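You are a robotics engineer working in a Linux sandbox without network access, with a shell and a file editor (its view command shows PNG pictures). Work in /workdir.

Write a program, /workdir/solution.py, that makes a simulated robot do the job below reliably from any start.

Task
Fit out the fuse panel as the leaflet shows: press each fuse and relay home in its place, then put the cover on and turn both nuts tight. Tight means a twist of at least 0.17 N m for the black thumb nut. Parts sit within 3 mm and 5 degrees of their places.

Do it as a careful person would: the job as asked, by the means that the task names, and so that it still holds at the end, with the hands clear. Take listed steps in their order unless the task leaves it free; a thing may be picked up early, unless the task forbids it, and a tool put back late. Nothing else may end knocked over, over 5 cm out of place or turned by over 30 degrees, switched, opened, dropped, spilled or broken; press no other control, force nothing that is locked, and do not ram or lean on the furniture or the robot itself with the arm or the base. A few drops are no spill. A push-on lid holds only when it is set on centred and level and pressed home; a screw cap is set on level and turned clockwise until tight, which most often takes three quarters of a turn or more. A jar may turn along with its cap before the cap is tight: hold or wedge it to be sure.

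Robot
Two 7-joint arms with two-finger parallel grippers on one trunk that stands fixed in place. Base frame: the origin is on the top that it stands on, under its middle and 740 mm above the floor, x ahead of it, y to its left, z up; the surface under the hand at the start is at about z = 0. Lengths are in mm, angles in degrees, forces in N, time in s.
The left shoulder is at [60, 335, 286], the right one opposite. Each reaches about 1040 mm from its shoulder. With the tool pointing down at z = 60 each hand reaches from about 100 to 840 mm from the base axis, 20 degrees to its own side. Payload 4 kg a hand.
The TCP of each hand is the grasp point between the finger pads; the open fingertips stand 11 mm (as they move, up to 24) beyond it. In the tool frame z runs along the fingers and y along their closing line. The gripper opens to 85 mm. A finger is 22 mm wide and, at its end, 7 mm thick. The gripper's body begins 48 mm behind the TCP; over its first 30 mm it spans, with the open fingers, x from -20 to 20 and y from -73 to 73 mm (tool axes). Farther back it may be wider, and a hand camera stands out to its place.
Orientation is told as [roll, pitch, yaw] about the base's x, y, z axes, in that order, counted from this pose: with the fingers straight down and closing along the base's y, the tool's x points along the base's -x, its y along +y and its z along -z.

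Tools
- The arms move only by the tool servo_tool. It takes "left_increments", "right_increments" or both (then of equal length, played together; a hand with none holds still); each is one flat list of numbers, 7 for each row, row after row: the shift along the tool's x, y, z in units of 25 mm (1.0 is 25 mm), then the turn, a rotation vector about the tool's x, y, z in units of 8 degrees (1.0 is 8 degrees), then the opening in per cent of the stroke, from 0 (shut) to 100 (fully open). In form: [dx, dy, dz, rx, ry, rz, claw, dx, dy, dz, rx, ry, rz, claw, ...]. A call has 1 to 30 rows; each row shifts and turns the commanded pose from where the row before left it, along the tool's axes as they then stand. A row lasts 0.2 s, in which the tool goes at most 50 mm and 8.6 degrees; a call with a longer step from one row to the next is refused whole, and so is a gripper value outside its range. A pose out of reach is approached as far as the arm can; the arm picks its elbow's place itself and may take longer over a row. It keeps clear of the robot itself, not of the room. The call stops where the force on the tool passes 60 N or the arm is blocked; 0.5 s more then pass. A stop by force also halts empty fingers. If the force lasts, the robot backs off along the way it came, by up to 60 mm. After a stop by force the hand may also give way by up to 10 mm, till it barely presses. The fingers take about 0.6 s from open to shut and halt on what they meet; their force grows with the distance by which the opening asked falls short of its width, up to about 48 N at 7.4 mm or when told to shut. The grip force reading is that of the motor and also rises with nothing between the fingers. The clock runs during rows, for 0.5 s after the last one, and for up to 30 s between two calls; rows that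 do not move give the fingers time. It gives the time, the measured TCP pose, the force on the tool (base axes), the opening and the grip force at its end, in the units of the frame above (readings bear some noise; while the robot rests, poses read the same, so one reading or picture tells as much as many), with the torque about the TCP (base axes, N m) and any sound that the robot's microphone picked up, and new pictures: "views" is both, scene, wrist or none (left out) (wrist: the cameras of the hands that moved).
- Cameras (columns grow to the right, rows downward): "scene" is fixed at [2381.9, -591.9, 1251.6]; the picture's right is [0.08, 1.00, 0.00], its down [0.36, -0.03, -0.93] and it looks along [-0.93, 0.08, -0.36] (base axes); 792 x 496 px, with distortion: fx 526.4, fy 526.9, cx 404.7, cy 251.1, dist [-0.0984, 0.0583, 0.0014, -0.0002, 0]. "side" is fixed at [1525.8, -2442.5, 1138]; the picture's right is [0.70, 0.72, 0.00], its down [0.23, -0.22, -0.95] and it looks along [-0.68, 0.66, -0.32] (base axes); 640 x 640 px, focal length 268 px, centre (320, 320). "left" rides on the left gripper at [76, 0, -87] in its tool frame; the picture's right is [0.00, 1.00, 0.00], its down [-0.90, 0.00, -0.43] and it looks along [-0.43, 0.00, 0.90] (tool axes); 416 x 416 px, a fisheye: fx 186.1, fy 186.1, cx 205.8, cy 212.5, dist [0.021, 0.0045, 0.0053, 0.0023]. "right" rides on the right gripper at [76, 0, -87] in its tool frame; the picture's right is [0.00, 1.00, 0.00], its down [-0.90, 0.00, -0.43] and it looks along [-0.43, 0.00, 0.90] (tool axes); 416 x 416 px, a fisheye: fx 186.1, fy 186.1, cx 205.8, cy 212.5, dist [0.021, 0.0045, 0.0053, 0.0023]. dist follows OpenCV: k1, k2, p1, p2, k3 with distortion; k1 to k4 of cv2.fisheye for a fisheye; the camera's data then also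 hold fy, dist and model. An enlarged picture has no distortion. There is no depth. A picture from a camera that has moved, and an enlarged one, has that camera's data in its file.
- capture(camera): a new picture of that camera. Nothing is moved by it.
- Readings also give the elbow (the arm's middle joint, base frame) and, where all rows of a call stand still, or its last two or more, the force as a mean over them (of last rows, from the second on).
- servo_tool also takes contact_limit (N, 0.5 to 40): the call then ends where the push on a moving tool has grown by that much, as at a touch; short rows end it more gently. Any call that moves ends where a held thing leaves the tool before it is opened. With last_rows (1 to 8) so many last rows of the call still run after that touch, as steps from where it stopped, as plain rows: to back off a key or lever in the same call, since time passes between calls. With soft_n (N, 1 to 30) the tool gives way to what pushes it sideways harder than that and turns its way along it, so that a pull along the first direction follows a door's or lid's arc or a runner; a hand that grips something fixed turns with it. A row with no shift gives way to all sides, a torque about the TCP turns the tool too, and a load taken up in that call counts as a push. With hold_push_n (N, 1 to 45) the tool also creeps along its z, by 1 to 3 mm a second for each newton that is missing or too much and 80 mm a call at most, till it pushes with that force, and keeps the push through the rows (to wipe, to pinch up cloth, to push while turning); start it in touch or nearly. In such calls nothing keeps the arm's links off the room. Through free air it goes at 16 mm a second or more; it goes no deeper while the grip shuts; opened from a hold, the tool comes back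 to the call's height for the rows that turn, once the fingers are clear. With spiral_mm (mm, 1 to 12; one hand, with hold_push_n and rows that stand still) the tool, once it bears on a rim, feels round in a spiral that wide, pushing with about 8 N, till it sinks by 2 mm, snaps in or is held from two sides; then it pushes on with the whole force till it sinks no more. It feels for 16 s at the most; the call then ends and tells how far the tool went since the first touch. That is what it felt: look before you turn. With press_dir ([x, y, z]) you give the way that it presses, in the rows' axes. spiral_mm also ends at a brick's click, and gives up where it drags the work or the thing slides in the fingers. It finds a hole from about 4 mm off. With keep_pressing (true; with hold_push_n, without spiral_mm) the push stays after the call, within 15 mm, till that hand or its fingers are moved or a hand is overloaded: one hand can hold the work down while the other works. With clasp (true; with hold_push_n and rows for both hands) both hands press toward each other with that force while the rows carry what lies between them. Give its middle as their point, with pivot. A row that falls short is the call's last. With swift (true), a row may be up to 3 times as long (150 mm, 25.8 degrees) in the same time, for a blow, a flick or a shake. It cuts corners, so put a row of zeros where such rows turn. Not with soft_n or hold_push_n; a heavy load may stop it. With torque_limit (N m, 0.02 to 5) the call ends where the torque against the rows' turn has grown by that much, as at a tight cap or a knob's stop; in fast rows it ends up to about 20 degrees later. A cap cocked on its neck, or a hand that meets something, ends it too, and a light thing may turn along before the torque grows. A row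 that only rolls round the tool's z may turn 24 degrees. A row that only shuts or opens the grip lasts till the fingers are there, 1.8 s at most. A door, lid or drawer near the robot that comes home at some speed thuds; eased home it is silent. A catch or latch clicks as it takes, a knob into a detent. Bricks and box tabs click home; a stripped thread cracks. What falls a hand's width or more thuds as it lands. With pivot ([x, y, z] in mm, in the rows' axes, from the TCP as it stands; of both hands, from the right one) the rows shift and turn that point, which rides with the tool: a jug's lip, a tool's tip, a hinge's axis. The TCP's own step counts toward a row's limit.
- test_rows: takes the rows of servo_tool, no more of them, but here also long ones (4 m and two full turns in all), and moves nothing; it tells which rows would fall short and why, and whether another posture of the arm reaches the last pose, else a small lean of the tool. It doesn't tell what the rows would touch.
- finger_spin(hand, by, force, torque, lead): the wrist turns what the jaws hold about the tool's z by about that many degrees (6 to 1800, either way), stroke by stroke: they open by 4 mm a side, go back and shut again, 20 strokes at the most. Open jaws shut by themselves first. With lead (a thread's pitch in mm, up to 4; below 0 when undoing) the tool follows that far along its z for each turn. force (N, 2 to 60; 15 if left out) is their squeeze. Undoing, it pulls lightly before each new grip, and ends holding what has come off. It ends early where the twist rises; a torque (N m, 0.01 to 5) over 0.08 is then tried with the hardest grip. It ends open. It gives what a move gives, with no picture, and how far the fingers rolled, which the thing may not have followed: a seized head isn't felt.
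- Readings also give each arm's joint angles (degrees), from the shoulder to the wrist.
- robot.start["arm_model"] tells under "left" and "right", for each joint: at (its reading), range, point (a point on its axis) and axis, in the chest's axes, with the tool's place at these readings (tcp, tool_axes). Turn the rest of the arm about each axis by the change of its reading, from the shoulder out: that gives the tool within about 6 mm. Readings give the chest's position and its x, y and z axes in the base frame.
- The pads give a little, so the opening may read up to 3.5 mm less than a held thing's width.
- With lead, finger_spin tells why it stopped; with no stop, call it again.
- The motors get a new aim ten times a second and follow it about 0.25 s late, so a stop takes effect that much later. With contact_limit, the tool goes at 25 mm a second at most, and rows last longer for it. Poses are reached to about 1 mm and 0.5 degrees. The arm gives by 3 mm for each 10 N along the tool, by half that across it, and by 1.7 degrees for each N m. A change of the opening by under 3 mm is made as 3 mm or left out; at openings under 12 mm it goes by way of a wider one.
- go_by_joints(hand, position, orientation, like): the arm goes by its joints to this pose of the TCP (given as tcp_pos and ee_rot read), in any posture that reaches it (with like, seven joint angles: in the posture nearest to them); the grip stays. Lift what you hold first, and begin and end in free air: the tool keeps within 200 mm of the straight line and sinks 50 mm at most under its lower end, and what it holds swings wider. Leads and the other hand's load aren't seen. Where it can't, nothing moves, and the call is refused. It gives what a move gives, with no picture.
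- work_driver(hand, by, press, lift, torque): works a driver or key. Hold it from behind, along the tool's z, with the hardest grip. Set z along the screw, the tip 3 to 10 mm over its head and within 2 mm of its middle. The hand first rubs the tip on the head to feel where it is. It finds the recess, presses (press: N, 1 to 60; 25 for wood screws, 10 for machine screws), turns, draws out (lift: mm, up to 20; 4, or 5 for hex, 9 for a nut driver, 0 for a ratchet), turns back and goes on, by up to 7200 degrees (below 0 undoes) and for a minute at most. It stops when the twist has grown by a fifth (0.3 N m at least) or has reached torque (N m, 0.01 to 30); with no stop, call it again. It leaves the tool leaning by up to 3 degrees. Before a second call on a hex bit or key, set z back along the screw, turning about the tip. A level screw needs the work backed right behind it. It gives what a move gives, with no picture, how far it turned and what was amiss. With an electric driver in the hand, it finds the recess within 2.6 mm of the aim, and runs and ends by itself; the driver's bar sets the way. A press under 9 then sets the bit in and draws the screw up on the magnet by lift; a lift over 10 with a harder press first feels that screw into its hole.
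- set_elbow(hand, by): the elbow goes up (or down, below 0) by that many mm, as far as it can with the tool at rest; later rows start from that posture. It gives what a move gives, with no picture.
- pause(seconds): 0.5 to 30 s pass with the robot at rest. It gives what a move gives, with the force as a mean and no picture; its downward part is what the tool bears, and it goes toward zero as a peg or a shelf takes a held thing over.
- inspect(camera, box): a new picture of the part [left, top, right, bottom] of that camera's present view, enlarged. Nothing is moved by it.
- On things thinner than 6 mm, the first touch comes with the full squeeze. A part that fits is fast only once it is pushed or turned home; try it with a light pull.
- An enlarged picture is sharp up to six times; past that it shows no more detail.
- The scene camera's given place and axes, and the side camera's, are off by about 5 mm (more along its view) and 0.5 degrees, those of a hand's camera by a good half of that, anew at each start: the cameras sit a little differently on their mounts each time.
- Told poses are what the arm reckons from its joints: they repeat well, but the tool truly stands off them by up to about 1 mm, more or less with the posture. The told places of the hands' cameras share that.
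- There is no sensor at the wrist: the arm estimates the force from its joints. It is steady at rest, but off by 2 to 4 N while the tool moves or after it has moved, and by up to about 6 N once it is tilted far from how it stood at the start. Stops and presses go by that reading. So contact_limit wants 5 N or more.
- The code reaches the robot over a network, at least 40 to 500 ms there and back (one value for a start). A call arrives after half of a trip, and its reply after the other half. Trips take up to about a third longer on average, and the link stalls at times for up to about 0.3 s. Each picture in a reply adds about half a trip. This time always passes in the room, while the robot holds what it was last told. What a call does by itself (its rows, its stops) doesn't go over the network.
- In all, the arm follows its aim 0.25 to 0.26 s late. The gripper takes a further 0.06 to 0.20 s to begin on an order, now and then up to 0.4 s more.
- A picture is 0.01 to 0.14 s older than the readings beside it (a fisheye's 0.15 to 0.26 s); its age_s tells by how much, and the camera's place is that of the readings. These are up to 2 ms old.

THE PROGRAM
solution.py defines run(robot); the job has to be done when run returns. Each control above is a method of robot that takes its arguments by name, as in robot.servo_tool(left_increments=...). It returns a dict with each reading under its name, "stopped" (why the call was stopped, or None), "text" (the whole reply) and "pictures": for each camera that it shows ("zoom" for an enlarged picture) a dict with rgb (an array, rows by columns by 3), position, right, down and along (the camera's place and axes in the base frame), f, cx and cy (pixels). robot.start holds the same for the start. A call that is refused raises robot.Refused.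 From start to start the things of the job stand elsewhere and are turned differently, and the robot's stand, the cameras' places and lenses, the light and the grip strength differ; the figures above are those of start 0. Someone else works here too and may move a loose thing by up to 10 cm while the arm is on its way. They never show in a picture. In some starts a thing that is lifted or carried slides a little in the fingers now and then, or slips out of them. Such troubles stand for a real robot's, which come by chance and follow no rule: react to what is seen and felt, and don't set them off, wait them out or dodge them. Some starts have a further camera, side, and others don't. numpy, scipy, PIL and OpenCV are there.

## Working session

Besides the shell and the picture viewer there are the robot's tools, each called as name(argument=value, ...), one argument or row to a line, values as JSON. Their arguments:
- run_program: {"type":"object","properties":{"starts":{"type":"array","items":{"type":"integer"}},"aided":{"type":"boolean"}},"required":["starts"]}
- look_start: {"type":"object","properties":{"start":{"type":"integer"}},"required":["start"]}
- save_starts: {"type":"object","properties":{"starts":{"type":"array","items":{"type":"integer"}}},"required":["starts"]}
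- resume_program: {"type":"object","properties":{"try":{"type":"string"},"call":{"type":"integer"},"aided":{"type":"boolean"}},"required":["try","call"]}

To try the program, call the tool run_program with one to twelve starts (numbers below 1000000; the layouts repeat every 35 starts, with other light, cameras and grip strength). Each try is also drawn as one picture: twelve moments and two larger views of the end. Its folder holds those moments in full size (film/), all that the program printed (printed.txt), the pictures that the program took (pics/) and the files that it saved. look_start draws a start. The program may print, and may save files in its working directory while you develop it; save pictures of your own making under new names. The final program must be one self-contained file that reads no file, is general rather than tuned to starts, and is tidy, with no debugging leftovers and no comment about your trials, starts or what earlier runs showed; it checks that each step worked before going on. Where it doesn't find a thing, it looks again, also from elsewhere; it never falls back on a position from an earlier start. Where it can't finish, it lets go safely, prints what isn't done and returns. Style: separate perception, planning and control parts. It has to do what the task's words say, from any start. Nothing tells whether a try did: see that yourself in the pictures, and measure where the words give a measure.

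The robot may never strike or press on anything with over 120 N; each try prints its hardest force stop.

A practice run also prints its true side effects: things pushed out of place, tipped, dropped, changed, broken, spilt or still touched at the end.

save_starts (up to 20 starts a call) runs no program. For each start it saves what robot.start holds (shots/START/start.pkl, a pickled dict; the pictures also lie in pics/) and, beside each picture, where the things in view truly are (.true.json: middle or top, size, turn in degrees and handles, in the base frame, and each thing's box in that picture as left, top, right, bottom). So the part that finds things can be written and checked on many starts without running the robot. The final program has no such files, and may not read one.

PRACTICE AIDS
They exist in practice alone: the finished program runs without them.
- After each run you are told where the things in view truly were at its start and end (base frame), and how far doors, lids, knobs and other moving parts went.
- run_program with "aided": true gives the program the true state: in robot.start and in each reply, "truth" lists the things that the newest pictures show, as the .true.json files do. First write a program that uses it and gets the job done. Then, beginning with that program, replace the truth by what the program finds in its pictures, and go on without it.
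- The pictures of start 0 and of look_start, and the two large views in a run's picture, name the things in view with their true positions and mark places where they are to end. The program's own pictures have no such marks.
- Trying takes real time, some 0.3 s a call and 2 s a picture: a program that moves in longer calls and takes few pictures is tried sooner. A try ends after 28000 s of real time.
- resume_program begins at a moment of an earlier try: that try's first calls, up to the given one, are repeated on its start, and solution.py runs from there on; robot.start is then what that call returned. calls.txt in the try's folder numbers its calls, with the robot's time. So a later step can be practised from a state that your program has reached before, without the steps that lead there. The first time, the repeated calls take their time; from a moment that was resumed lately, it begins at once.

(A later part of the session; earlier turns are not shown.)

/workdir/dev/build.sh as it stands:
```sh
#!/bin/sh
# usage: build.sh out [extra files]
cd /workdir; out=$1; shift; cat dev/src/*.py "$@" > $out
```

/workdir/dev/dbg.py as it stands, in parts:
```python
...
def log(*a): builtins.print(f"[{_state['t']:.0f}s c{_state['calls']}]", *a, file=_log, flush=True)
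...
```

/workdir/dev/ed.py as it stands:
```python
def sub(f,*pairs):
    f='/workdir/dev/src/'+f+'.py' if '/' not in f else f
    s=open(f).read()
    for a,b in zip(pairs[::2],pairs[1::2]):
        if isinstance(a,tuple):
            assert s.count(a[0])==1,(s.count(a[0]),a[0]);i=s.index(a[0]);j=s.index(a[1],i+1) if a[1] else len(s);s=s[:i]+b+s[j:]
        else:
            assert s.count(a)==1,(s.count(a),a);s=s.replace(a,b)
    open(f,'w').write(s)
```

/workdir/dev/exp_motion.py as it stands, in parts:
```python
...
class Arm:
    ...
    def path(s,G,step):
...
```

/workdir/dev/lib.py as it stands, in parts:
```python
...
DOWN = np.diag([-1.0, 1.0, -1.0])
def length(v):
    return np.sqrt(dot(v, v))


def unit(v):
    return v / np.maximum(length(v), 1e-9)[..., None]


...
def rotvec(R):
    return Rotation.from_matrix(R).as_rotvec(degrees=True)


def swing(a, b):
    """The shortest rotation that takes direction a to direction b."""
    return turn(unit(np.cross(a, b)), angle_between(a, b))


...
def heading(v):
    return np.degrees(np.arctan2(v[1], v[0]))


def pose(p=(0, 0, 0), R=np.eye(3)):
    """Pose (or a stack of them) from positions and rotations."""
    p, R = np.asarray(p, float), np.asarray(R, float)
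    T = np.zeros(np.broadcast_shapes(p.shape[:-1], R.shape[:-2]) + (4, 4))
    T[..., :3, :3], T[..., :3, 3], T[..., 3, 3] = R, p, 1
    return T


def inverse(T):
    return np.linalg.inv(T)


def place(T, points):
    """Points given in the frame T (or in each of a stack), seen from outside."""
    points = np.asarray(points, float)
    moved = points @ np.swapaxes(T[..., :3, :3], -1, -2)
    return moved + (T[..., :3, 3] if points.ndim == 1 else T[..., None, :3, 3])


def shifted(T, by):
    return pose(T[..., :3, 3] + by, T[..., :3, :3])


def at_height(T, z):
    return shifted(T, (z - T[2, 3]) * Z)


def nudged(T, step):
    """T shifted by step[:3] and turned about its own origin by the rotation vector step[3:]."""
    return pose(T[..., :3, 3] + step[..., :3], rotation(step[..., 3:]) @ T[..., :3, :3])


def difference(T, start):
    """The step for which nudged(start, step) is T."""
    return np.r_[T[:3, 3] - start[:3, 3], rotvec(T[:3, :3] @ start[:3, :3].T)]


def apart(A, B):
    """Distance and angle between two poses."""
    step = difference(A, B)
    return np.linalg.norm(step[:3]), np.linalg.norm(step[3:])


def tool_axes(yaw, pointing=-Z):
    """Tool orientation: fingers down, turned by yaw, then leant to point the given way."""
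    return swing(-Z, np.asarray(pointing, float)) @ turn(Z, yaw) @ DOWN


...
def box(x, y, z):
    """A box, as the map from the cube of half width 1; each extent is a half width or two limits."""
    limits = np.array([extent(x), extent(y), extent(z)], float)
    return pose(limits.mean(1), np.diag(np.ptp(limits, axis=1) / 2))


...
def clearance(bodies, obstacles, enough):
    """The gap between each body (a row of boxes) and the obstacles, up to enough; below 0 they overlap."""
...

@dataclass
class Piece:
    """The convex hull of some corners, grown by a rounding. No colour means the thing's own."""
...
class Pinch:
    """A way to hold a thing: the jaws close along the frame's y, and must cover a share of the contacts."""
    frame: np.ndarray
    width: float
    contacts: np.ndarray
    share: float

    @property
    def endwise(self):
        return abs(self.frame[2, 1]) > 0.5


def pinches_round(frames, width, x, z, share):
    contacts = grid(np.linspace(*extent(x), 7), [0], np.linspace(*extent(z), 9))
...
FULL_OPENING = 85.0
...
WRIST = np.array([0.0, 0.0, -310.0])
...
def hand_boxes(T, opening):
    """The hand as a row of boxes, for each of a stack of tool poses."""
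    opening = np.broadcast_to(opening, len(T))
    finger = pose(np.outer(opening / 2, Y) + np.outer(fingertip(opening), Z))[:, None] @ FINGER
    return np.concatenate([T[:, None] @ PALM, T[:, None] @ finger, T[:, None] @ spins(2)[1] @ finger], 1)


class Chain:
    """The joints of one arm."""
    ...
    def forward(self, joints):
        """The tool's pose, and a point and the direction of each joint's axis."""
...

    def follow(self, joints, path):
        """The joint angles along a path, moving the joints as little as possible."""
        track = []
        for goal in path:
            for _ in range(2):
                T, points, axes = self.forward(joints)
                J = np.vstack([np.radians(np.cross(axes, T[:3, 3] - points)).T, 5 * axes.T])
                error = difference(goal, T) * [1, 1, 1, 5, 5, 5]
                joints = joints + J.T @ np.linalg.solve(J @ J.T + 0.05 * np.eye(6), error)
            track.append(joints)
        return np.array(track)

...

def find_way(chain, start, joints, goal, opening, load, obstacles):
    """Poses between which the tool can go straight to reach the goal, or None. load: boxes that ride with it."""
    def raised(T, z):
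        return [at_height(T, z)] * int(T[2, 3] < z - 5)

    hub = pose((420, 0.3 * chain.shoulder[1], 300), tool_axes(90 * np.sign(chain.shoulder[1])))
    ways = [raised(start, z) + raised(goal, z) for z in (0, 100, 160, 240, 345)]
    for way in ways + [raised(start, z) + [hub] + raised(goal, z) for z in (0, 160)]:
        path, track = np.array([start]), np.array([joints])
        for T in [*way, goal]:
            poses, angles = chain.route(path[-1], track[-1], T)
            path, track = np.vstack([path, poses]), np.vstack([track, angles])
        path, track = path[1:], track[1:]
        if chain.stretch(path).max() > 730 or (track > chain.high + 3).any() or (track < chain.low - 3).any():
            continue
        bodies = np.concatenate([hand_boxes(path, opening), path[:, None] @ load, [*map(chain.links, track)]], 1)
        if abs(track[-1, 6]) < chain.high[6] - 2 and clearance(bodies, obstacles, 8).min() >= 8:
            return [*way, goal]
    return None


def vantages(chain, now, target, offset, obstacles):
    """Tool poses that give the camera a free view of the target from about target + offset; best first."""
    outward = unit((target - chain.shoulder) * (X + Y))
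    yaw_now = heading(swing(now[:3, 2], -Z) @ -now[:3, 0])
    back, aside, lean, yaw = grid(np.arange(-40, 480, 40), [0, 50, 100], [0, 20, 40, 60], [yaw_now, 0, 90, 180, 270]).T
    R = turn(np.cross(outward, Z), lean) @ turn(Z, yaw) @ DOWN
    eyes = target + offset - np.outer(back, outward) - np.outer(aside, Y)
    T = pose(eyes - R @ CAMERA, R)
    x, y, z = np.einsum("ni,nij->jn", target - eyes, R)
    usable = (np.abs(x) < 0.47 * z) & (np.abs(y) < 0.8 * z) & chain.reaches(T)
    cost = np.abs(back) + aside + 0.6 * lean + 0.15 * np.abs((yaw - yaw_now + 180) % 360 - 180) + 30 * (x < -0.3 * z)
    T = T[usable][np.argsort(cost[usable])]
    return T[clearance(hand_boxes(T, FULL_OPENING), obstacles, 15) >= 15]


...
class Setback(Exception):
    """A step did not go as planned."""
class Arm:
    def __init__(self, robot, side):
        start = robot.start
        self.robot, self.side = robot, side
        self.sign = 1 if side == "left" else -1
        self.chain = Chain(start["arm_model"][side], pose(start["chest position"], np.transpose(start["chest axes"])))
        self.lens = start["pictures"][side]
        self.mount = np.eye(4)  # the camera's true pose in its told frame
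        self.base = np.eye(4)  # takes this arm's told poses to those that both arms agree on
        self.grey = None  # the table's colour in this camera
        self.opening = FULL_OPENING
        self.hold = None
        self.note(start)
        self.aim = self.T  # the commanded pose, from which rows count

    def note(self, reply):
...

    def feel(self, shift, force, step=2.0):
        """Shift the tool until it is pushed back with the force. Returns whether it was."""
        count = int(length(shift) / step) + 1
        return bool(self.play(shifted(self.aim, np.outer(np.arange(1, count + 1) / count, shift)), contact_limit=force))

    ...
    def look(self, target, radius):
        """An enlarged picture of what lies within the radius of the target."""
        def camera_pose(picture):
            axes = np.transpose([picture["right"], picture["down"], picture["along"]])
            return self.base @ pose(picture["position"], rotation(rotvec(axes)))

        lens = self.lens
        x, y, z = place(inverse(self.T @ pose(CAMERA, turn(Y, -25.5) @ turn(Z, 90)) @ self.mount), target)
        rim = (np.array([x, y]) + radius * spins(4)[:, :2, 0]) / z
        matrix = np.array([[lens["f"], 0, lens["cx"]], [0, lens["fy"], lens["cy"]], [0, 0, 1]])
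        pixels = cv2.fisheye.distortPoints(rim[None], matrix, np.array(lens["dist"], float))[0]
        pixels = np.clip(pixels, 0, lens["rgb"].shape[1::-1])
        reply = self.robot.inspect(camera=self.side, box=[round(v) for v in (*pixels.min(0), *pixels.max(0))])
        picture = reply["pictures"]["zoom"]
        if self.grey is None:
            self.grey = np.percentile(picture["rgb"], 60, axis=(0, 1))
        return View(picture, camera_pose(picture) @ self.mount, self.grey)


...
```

```bash
cd /workdir && cut -c1-260 runs/016_start0/log.txt; ls runs/016_start0/pics
```

```text
[4s c1] left (450, 370, 345) 90 dt 3.5 maxj 53 dj [-1.  0. -1. -0.  0.  0. -0.] [-0.5  0.2 -0.3 -0.1  0.1 -0.1] None
[7s c2] right (450, -370, 345) -90 dt 3.6 maxj 65 dj [-1. -0. -1. -0.  0. -0. -1.] [ 0.3  0.   0.2 -0.2 -0.1 -0.2] None
[8s c3] right (450, -350, 345) -90 dt 1.0 maxj 4 dj [-2. -0. -2.  0.  1. -0. -1.] [-0.1  0.1 -0.3 -0.3  0.  -0.1] None
[12s c4] right (558, 11, 200) 0 dt 3.5 maxj 54 dj [ 0.  0. -0. -0.  0.  0. -0.] [-0.2 -0.1 -0.2 -0.3  0.   0. ] None
[26s c5] right (558, 11, 200) 90 dt 14.4 maxj 270 dj [ 0. -0.  0.  0.  0. -0.  0.] [-0.1 -0.3  0.4  0.  -0.1  0.1] None
[31s c6] right (558, 11, 100) 180 dt 5.3 maxj 90 dj [-1.  0. -1. -0.  1.  0. -1.] [-0.3  0.3  0.2 -0.1  0.1 -0.1] None
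[34s c7] right (558, 11, 100) 180 dt 3.0 maxj 52 dj [ 1. -1.  4. -0. -3. -1.  2.] [-0.2  0.4 -0.3 -0.2 -0.   0.1] None
[37s c8] right (500, -200, 70) 180 dt 3.1 maxj 50 dj [ 0. -0.  0.  0. -0.  0.  0.] [ 0.  -0.4  0.2  0.1  0.   0. ] None
[40s c9] right (300, 100, 70) 180 dt 3.0 maxj 45 dj [ 0. -0.  1.  0. -1.  0.  0.] [-0.1 -0.2  0.1  0.   0.   0.1] None
[50s c10] right (225, 140, 100) 0 dt 9.2 maxj 170 dj [-2.  0. -3.  0.  3. -0. -2.] [ 0.2  0.1  0.   0.2 -0.1  0. ] None
[60s c11] right (100, 100, 100) 180 dt 10.4 maxj 191 dj [ 1. -0.  1.  0. -1. -0.  1.] [ 0.2 -0.1  0.3  0.2  0.   0.3] None
[61s c12] right (60, 100, 100) 180 dt 1.1 maxj 6 dj [ 1. -0.  1.  0. -1. -0.  1.] [-0.2  0.5  0.2  0.2 -0.1  0.3] None
[65s c13] right (60, 100, 100) 180 dt 3.7 maxj 69 dj [ 1. -2.  3. -0. -2. -2.  2.] [ 0.3  0.   0.2 -0.2 -0.1 -0. ] None
[69s c14] right (60, 100, 100) 180 dt 4.6 maxj 76 dj [-1. -0. -1. -0.  1. -0. -1.] [-0.3 -0.1  0.2 -0.   0.   0.3] None
[72s c15] right (110, 0, 100) 180 dt 2.1 maxj 21 dj [ 1. -0.  1.  0. -0. -0.  0.] [ 0.  -0.3  0.3  0.2 -0.2  0. ] None
[81s c16] right (110, 0, 100) 0 dt 9.7 maxj 180 dj [-3.  0. -4. -0.  3. -0. -3.] [-0.2 -0.2 -0.3 -0.1 -0.1 -0.1] None
[82s c17] right (150, 0, 100) 0 dt 1.1 maxj 10 dj [-3.  0. -4. -0.  3.  0. -3.] [-0.1  0.6 -0.3  0.   0.  -0.1] None
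[90s c18] right (400, -170, 90) 90 dt 8.2 maxj 147 dj [ 1. -1.  1.  0. -2.  1.  2.] [ 0.1  0.  -0.1 -0.  -0.  -0. ] None
[95s c19] left (400, -60, 200) 90 dt 4.5 maxj 73 dj [-2.  0. -3.  0.  1. -1. -0.] [-0.3  0.2 -0.5 -0.   0.   0.1] None
[105s c20] left (400, -60, 200) 270 dt 10.0 maxj 180 dj [ 0. -0. -0.  0.  0. -0. -0.] [-0.1   0.2  -0.4   0.3  -0.07 -0.03] None
[114s c21] left (450, 370, 345) 90 dt 8.5 maxj 154 dj [-0. -0. -0.  0. -0. -0.  0.] [-0.2  0.2  0.2 -0.3 -0.1 -0.1] None
[123s c22] right (900, 0, 150) 0 dt 9.7 maxj 178 dj [-0.  0. -0. -0.  0.  0.  0.] [ 0.   0.5 -0.4  0.   0.1  0. ] None
[127s c23] right (450, -370, 345) -90 dt 3.5 maxj 59 dj [ 3. -0.  3.  0. -1. -0.  1.] [-0.3  0.  -0.2 -0.1 -0.2 -0.1] None
[129s c24] left (500, 100, 120) 90 dt 2.4 maxj 34 dj [-0.  0. -0. -0.  0. -0. -0.] [ 0.1 -0.7  0.1 -0.  -0.1 -0.1] None
[132s c25] left (500, 370, 345) 90 dt 2.5 maxj 33 dj [-1. -0. -0. -0. -0. -0.  0.] [ 0.1  0.5  0.4 -0.2 -0.2 -0.1] None
[143s c26] left (500, 100, 120) 270 dt 11.3 maxj 212 dj [ 1. -0.  2.  0. -2. -0.  1.] [-0.4 -0.3 -0.8 -0.1  0.1 -0.1] None
000_left.json
000_left.png
000_right.json
000_right.png
000_scene.json
000_scene.png
000_side.json
000_side.png
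022_scene.json
022_scene.png
030_scene.json
030_scene.png
```

```bash
cd /workdir
python3 - <<'EOF'
import sys;sys.path.insert(0,'dev')
from ed import sub
sub('a_head','''def tool_axes(''','''def line(start, goal):
    """Poses along a straight way, each as far from the last as the tool goes in one row."""
    distance, angle = apart(goal, start)
    count = int(max(distance / 45, angle / 8)) + 1
    return nudged(start, np.outer(np.arange(1, count + 1) / count, difference(goal, start)))


def tool_axes(''')
sub('d_plan',('    def follow(self','@dataclass\nclass Scene'),'''    def solve(self, joints, goal, aside=0 * Z, offset=0.0):
        """The joint angles near the given ones that reach the goal, with the elbow at an offset along aside."""
        for _ in range(12):
            tool, points, axes = self.forward(joints)
            error = np.r_[difference(goal, tool) * [1, 1, 1, 5, 5, 5], offset - (points[3] - self.shoulder) @ aside]
            if length(error) < 0.5:
                return joints
            elbow = np.radians(np.cross(axes, points[3] - points)) @ aside * (np.arange(7) < 3)
            J = np.vstack([np.radians(np.cross(axes, tool[:3, 3] - points)).T, 5 * axes.T, elbow])
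            step = J.T @ np.linalg.solve(J @ J.T + 0.05 * np.eye(7), error)
            joints = joints + step / max(length(step) / 40, 1)
        return None

    def follow(self, joints, path):
        """The joint angles along a path, or None if it leads out of reach."""
        track = []
        for goal in path:
            joints = self.solve(joints, goal)
            if joints is None or self.room(joints).min() < 0:
                return None
            track.append(joints)
        return track

    def postures(self, T):
        """Joint angles that reach the pose; first those with the elbow up and room to move."""
        outward = unit((place(T, WRIST) - self.shoulder) * (X + Y))
        seed = np.array([self.axes[0, 2] * heading(outward), 30, 0, 80, 0, 70, 0])
        tool, _, axes = self.forward(seed)
        seed[6] = difference(T, tool)[3:] @ axes[6]
        found = []
        for offset in (0, 70, 140, 210, -70, -140):
            joints = self.solve(seed, T, np.sign(self.shoulder[1]) * np.cross(Z, outward), offset)
            if joints is not None:
                joints = (joints + 180) % 360 - 180
                if self.room(joints).min() > 4:
                    found.append((np.sum(1 / self.room(joints)) + abs(offset - 10) / 9000, joints))
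        return [joints for _, joints in sorted(found, key=lambda option: option[0])]

    def room(self, joints):
        return np.minimum(joints - self.low, self.high - joints)

    def stretch(self, T):
        return length(place(T, WRIST) - self.shoulder)

    def reaches(self, T):
        return (self.stretch(T) > 285) & (self.stretch(T) < 724)

    def body(self, joints, opening, load):
        """Boxes round the arm, the hand and the load, which is given in the tool's frame."""
        tool, points, _ = self.forward(joints)
        links = [pose(a, swing(Z, b - a)) @ box(48, 48, (-30, length(b - a) + 30))
                 for a, b in (points[[1, 3]], points[[3, 5]])]
        return np.vstack([links, hand_boxes(tool[None], opening)[0], tool @ load])


''',
('def find_way(','def vantages('),'''def find_way(chain, start, joints, goal, opening, load, obstacles):
    """A free way to the goal, or None: up to a pose, by the joints to a second pose and posture, and down."""
    def free(track):
        return clearance(np.array([chain.body(joints, opening, load) for joints in track]), obstacles, 10).min() >= 10

    for posture in itertools.islice(filter(lambda posture: free([posture]), chain.postures(goal)), 3):
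        for height in (0, 100, 150, 220, 345):
            leave, arrive = (at_height(T, max(T[2, 3], height)) for T in (start, goal))
            up, down = chain.follow(joints, line(start, leave)), chain.follow(posture, line(goal, arrive))
            if up and down:
                count = int(np.abs(down[-1] - up[-1]) @ [0.3, 0.3, 0.1, 0.2, 0.1, 0.1, 0.03]) + 2
                if free([*up, *np.linspace(up[-1], down[-1], count), *down]):
                    return leave, arrive, down[-1]
    return None


''')
sub('e_arm',('    @property\n    def boxes','    def feel(self'),'''    def call(self, control, **arguments):
        """Have the robot do something with this arm, and check that what it holds is still there."""
        try:
            self.note(control(**arguments))
        except self.robot.Refused as refusal:
            raise Setback(f"the {self.side} arm refused: {refusal}") from refusal
        self.still = False
        if self.stopped:
            self.aim = self.T
        if self.hold and self.width < self.hold.width - 5:
            kind, self.hold, self.aim = self.hold.kind, None, self.T
            raise Setback(f"the {kind.name} slipped from the {self.side} hand")

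    @property
    def load(self):
        return self.hold.boxes if self.hold else np.zeros((0, 4, 4))

    def play(self, path, **options):
        """Take the tool through the poses, one row each. Returns why it was stopped, if it was."""
        for first in range(0, len(path), 30):
            poses = np.array([self.aim, *path[first:first + 30]])
            steps = inverse(poses[:-1]) @ poses[1:]
            rows = np.c_[steps[:, :3, 3] / 25, rotvec(steps[:, :3, :3]) / 8,
                         np.full(len(steps), 100 * self.opening / FULL_OPENING)]
            self.call(self.robot.servo_tool, **{f"{self.side}_increments": rows.ravel().round(5).tolist()}, **options)
            if self.stopped:
                break
            self.aim = poses[-1]
        return self.stopped

    def confirm(self, goal):
        distance, angle = apart(self.T, goal)
        if self.stopped or distance > 4 or angle > 2:
            self.aim = self.T
            raise Setback(f"the {self.side} arm fell short by {distance:.0f} mm and {angle:.0f} degrees")

    def move(self, goal):
        """Go straight to a pose through free air."""
        self.play(line(self.aim, goal))
        self.confirm(goal)

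    def swing_to(self, goal, posture):
        """Go to a pose by the joints."""
        told = inverse(self.base) @ goal
        angles = Rotation.from_matrix(told[:3, :3] @ DOWN).as_euler("xyz", degrees=True)
        self.call(self.robot.go_by_joints, hand=self.side, position=told[:3, 3].tolist(), orientation=angles.tolist(),
                  like=posture.tolist())
        self.confirm(goal)
        self.aim = goal

    def settle(self, goal, points, tolerance=0.45):
        """Bring points of the tool over their places at the goal; the joints move in steps, so it may take some goes."""
        self.move(goal)
        random = np.random.default_rng(0)
        for attempt in range(8):
            if length((place(goal, points) - place(self.T, points)) * (X + Y)).max() < tolerance * (1 + attempt / 8):
                break
            dither = random.uniform(-0.3, 0.3) * Z
            self.play([nudged(shifted(self.aim, dither), 0.6 * difference(goal, self.T))])

''',
'''        self.hold = None
        self.note(start)''','''        self.hold = None
        self.still = True
        self.note(start)''',
'''        lens = self.lens
''','''        if not self.still:
            self.call(self.robot.pause, seconds=0.5)
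            self.still = True
        lens = self.lens
''')
sub('d_plan','''    @property
    def upright(self):''','''    @property
    def boxes(self):
        return self.T @ self.kind.form.boxes

    @property
    def upright(self):''')
EOF
dev/build.sh dev/lib.py; cat tmp/t5.py | head -30; sed -n 1,30p tmp/t3.py
```

```text
from t2 import *
F=pickle.load(open('tmp/found.pkl','rb'));PL=pickle.load(open('tmp/panels.pkl','rb'))
class Rb: start=pickle.load(open('/workdir/shots/0/start.pkl','rb'))
job=Job(Rb);s=0
job.scene=sc=Scene(*PL[s],[Thing(LEAFLET[k],T,v) for k,T,v in F[s]])
for k in LEAFLET:
    for th in sc.loose(k)[:2]:
        t=time.time();g=next(grasps(th,[a.chain for a in job.arms],sc.obstacles(th),lambda n,h:8*(not(h.passable or h.upright))),None)
        if g is None: print(k.name,'none',time.time()-t);continue
        n,T,o,h=g;a=job.arms[n];t1=time.time()-t;w=job.way(a,T@pose(-60*Z));sd=set_downs(h,T,a.chain,[a.chain for a in job.arms],sc.obstacles(th))
        print(k.name,n,T[:3,3],T[:3,2],round(o,1),h.T[:3,3],h.passable,round(t1,1),len(w or []),sd[0][:3,3],round(time.time()-t,1))
        if h.passable:
            G,K,hb=next(handovers(h,a.sign,[np.array([400,-170,90.])]));print('    ',G[:3,2],K[:3,2],hb.T[:3,3],len(job.way(a,G,h) or []),len(job.way(job.other(a),K) or []),len(seatings(hb,sc.panel@k.seats[0],sc.fixed())))
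from t2 import *
PL=pickle.load(open('tmp/panels.pkl','rb'))
def one(s):
    P,L=PL[s];t=time.time();pts=grid(np.arange(30,1000,6),np.arange(-440,400,6),[0])
    if L is not None:
        q=place(inverse(L),pts);pts=pts[(q[:,1]<-10)|(q[:,0]<-10-.5*q[:,1])]
    pts[:,2]=floor_under(pts,P@FIXTURES);pts=pts[pts[:,2]<15];F=[]
    for tl in tiles(s):
        v=V(*tl);q=pts[v.pixels(pts)[2]]
        for k in LEAFLET:
            if k.form is not COVER:
                for th in spot(v,k,q):
                    c=v.project(th.T[:3,3]);th.im=cv2.getRectSubPix(draw(v,[(k.form.shape,th.T)]),(120,120),tuple(map(float,c)));F.append(th)
    T=truth(s);msg=[];ims=[];S=[]
    F=distinct(F)
    for k in LEAFLET:
        if k.form is COVER: continue
        f=[th for th in F if th.kind is k];n=len(k.seats);tr=[np.array(t['centre'][:2]) for t in T if t['name'].replace('blade ','')==k.name]
        S.append((min([th.score for th in f[:n]]+[0 if len(f)<n else 1]),f[n].score if len(f)>n else 0))
        for c in tr:
            r=[i for i,th in enumerate(f) if length(th.T[:2,3]-c)<20]
            if not r or r[0]>=n: msg.append((k.name,c.tolist(),r[:1],[round(float(th.score),2) for th in f[:n+1]]))
        if k.form in (NUT,FLASHER) or k.colour=='black':
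            for th in f[:n]:
                im=cv2.resize(th.im,(96,96),interpolation=cv2.INTER_AREA);cv2.putText(im,f'{s} {th.score:.2f}',(2,11),0,.4,(255,255,255),1);ims.append(im)
    print(s,round(time.time()-t),msg,flush=True) if msg else 0
    return ims,S,[(LEAFLET.index(th.kind),th.T,th.score) for th in F]
if __name__=='__main__':
    with mp.Pool(2) as p: R=p.map(one,range(35))
    S=np.array([r[1] for r in R]);print(np.percentile(S[...,0],[0,10,50],axis=0),np.percentile(S[...,1],[50,90,100],axis=0),sep='\n')
```

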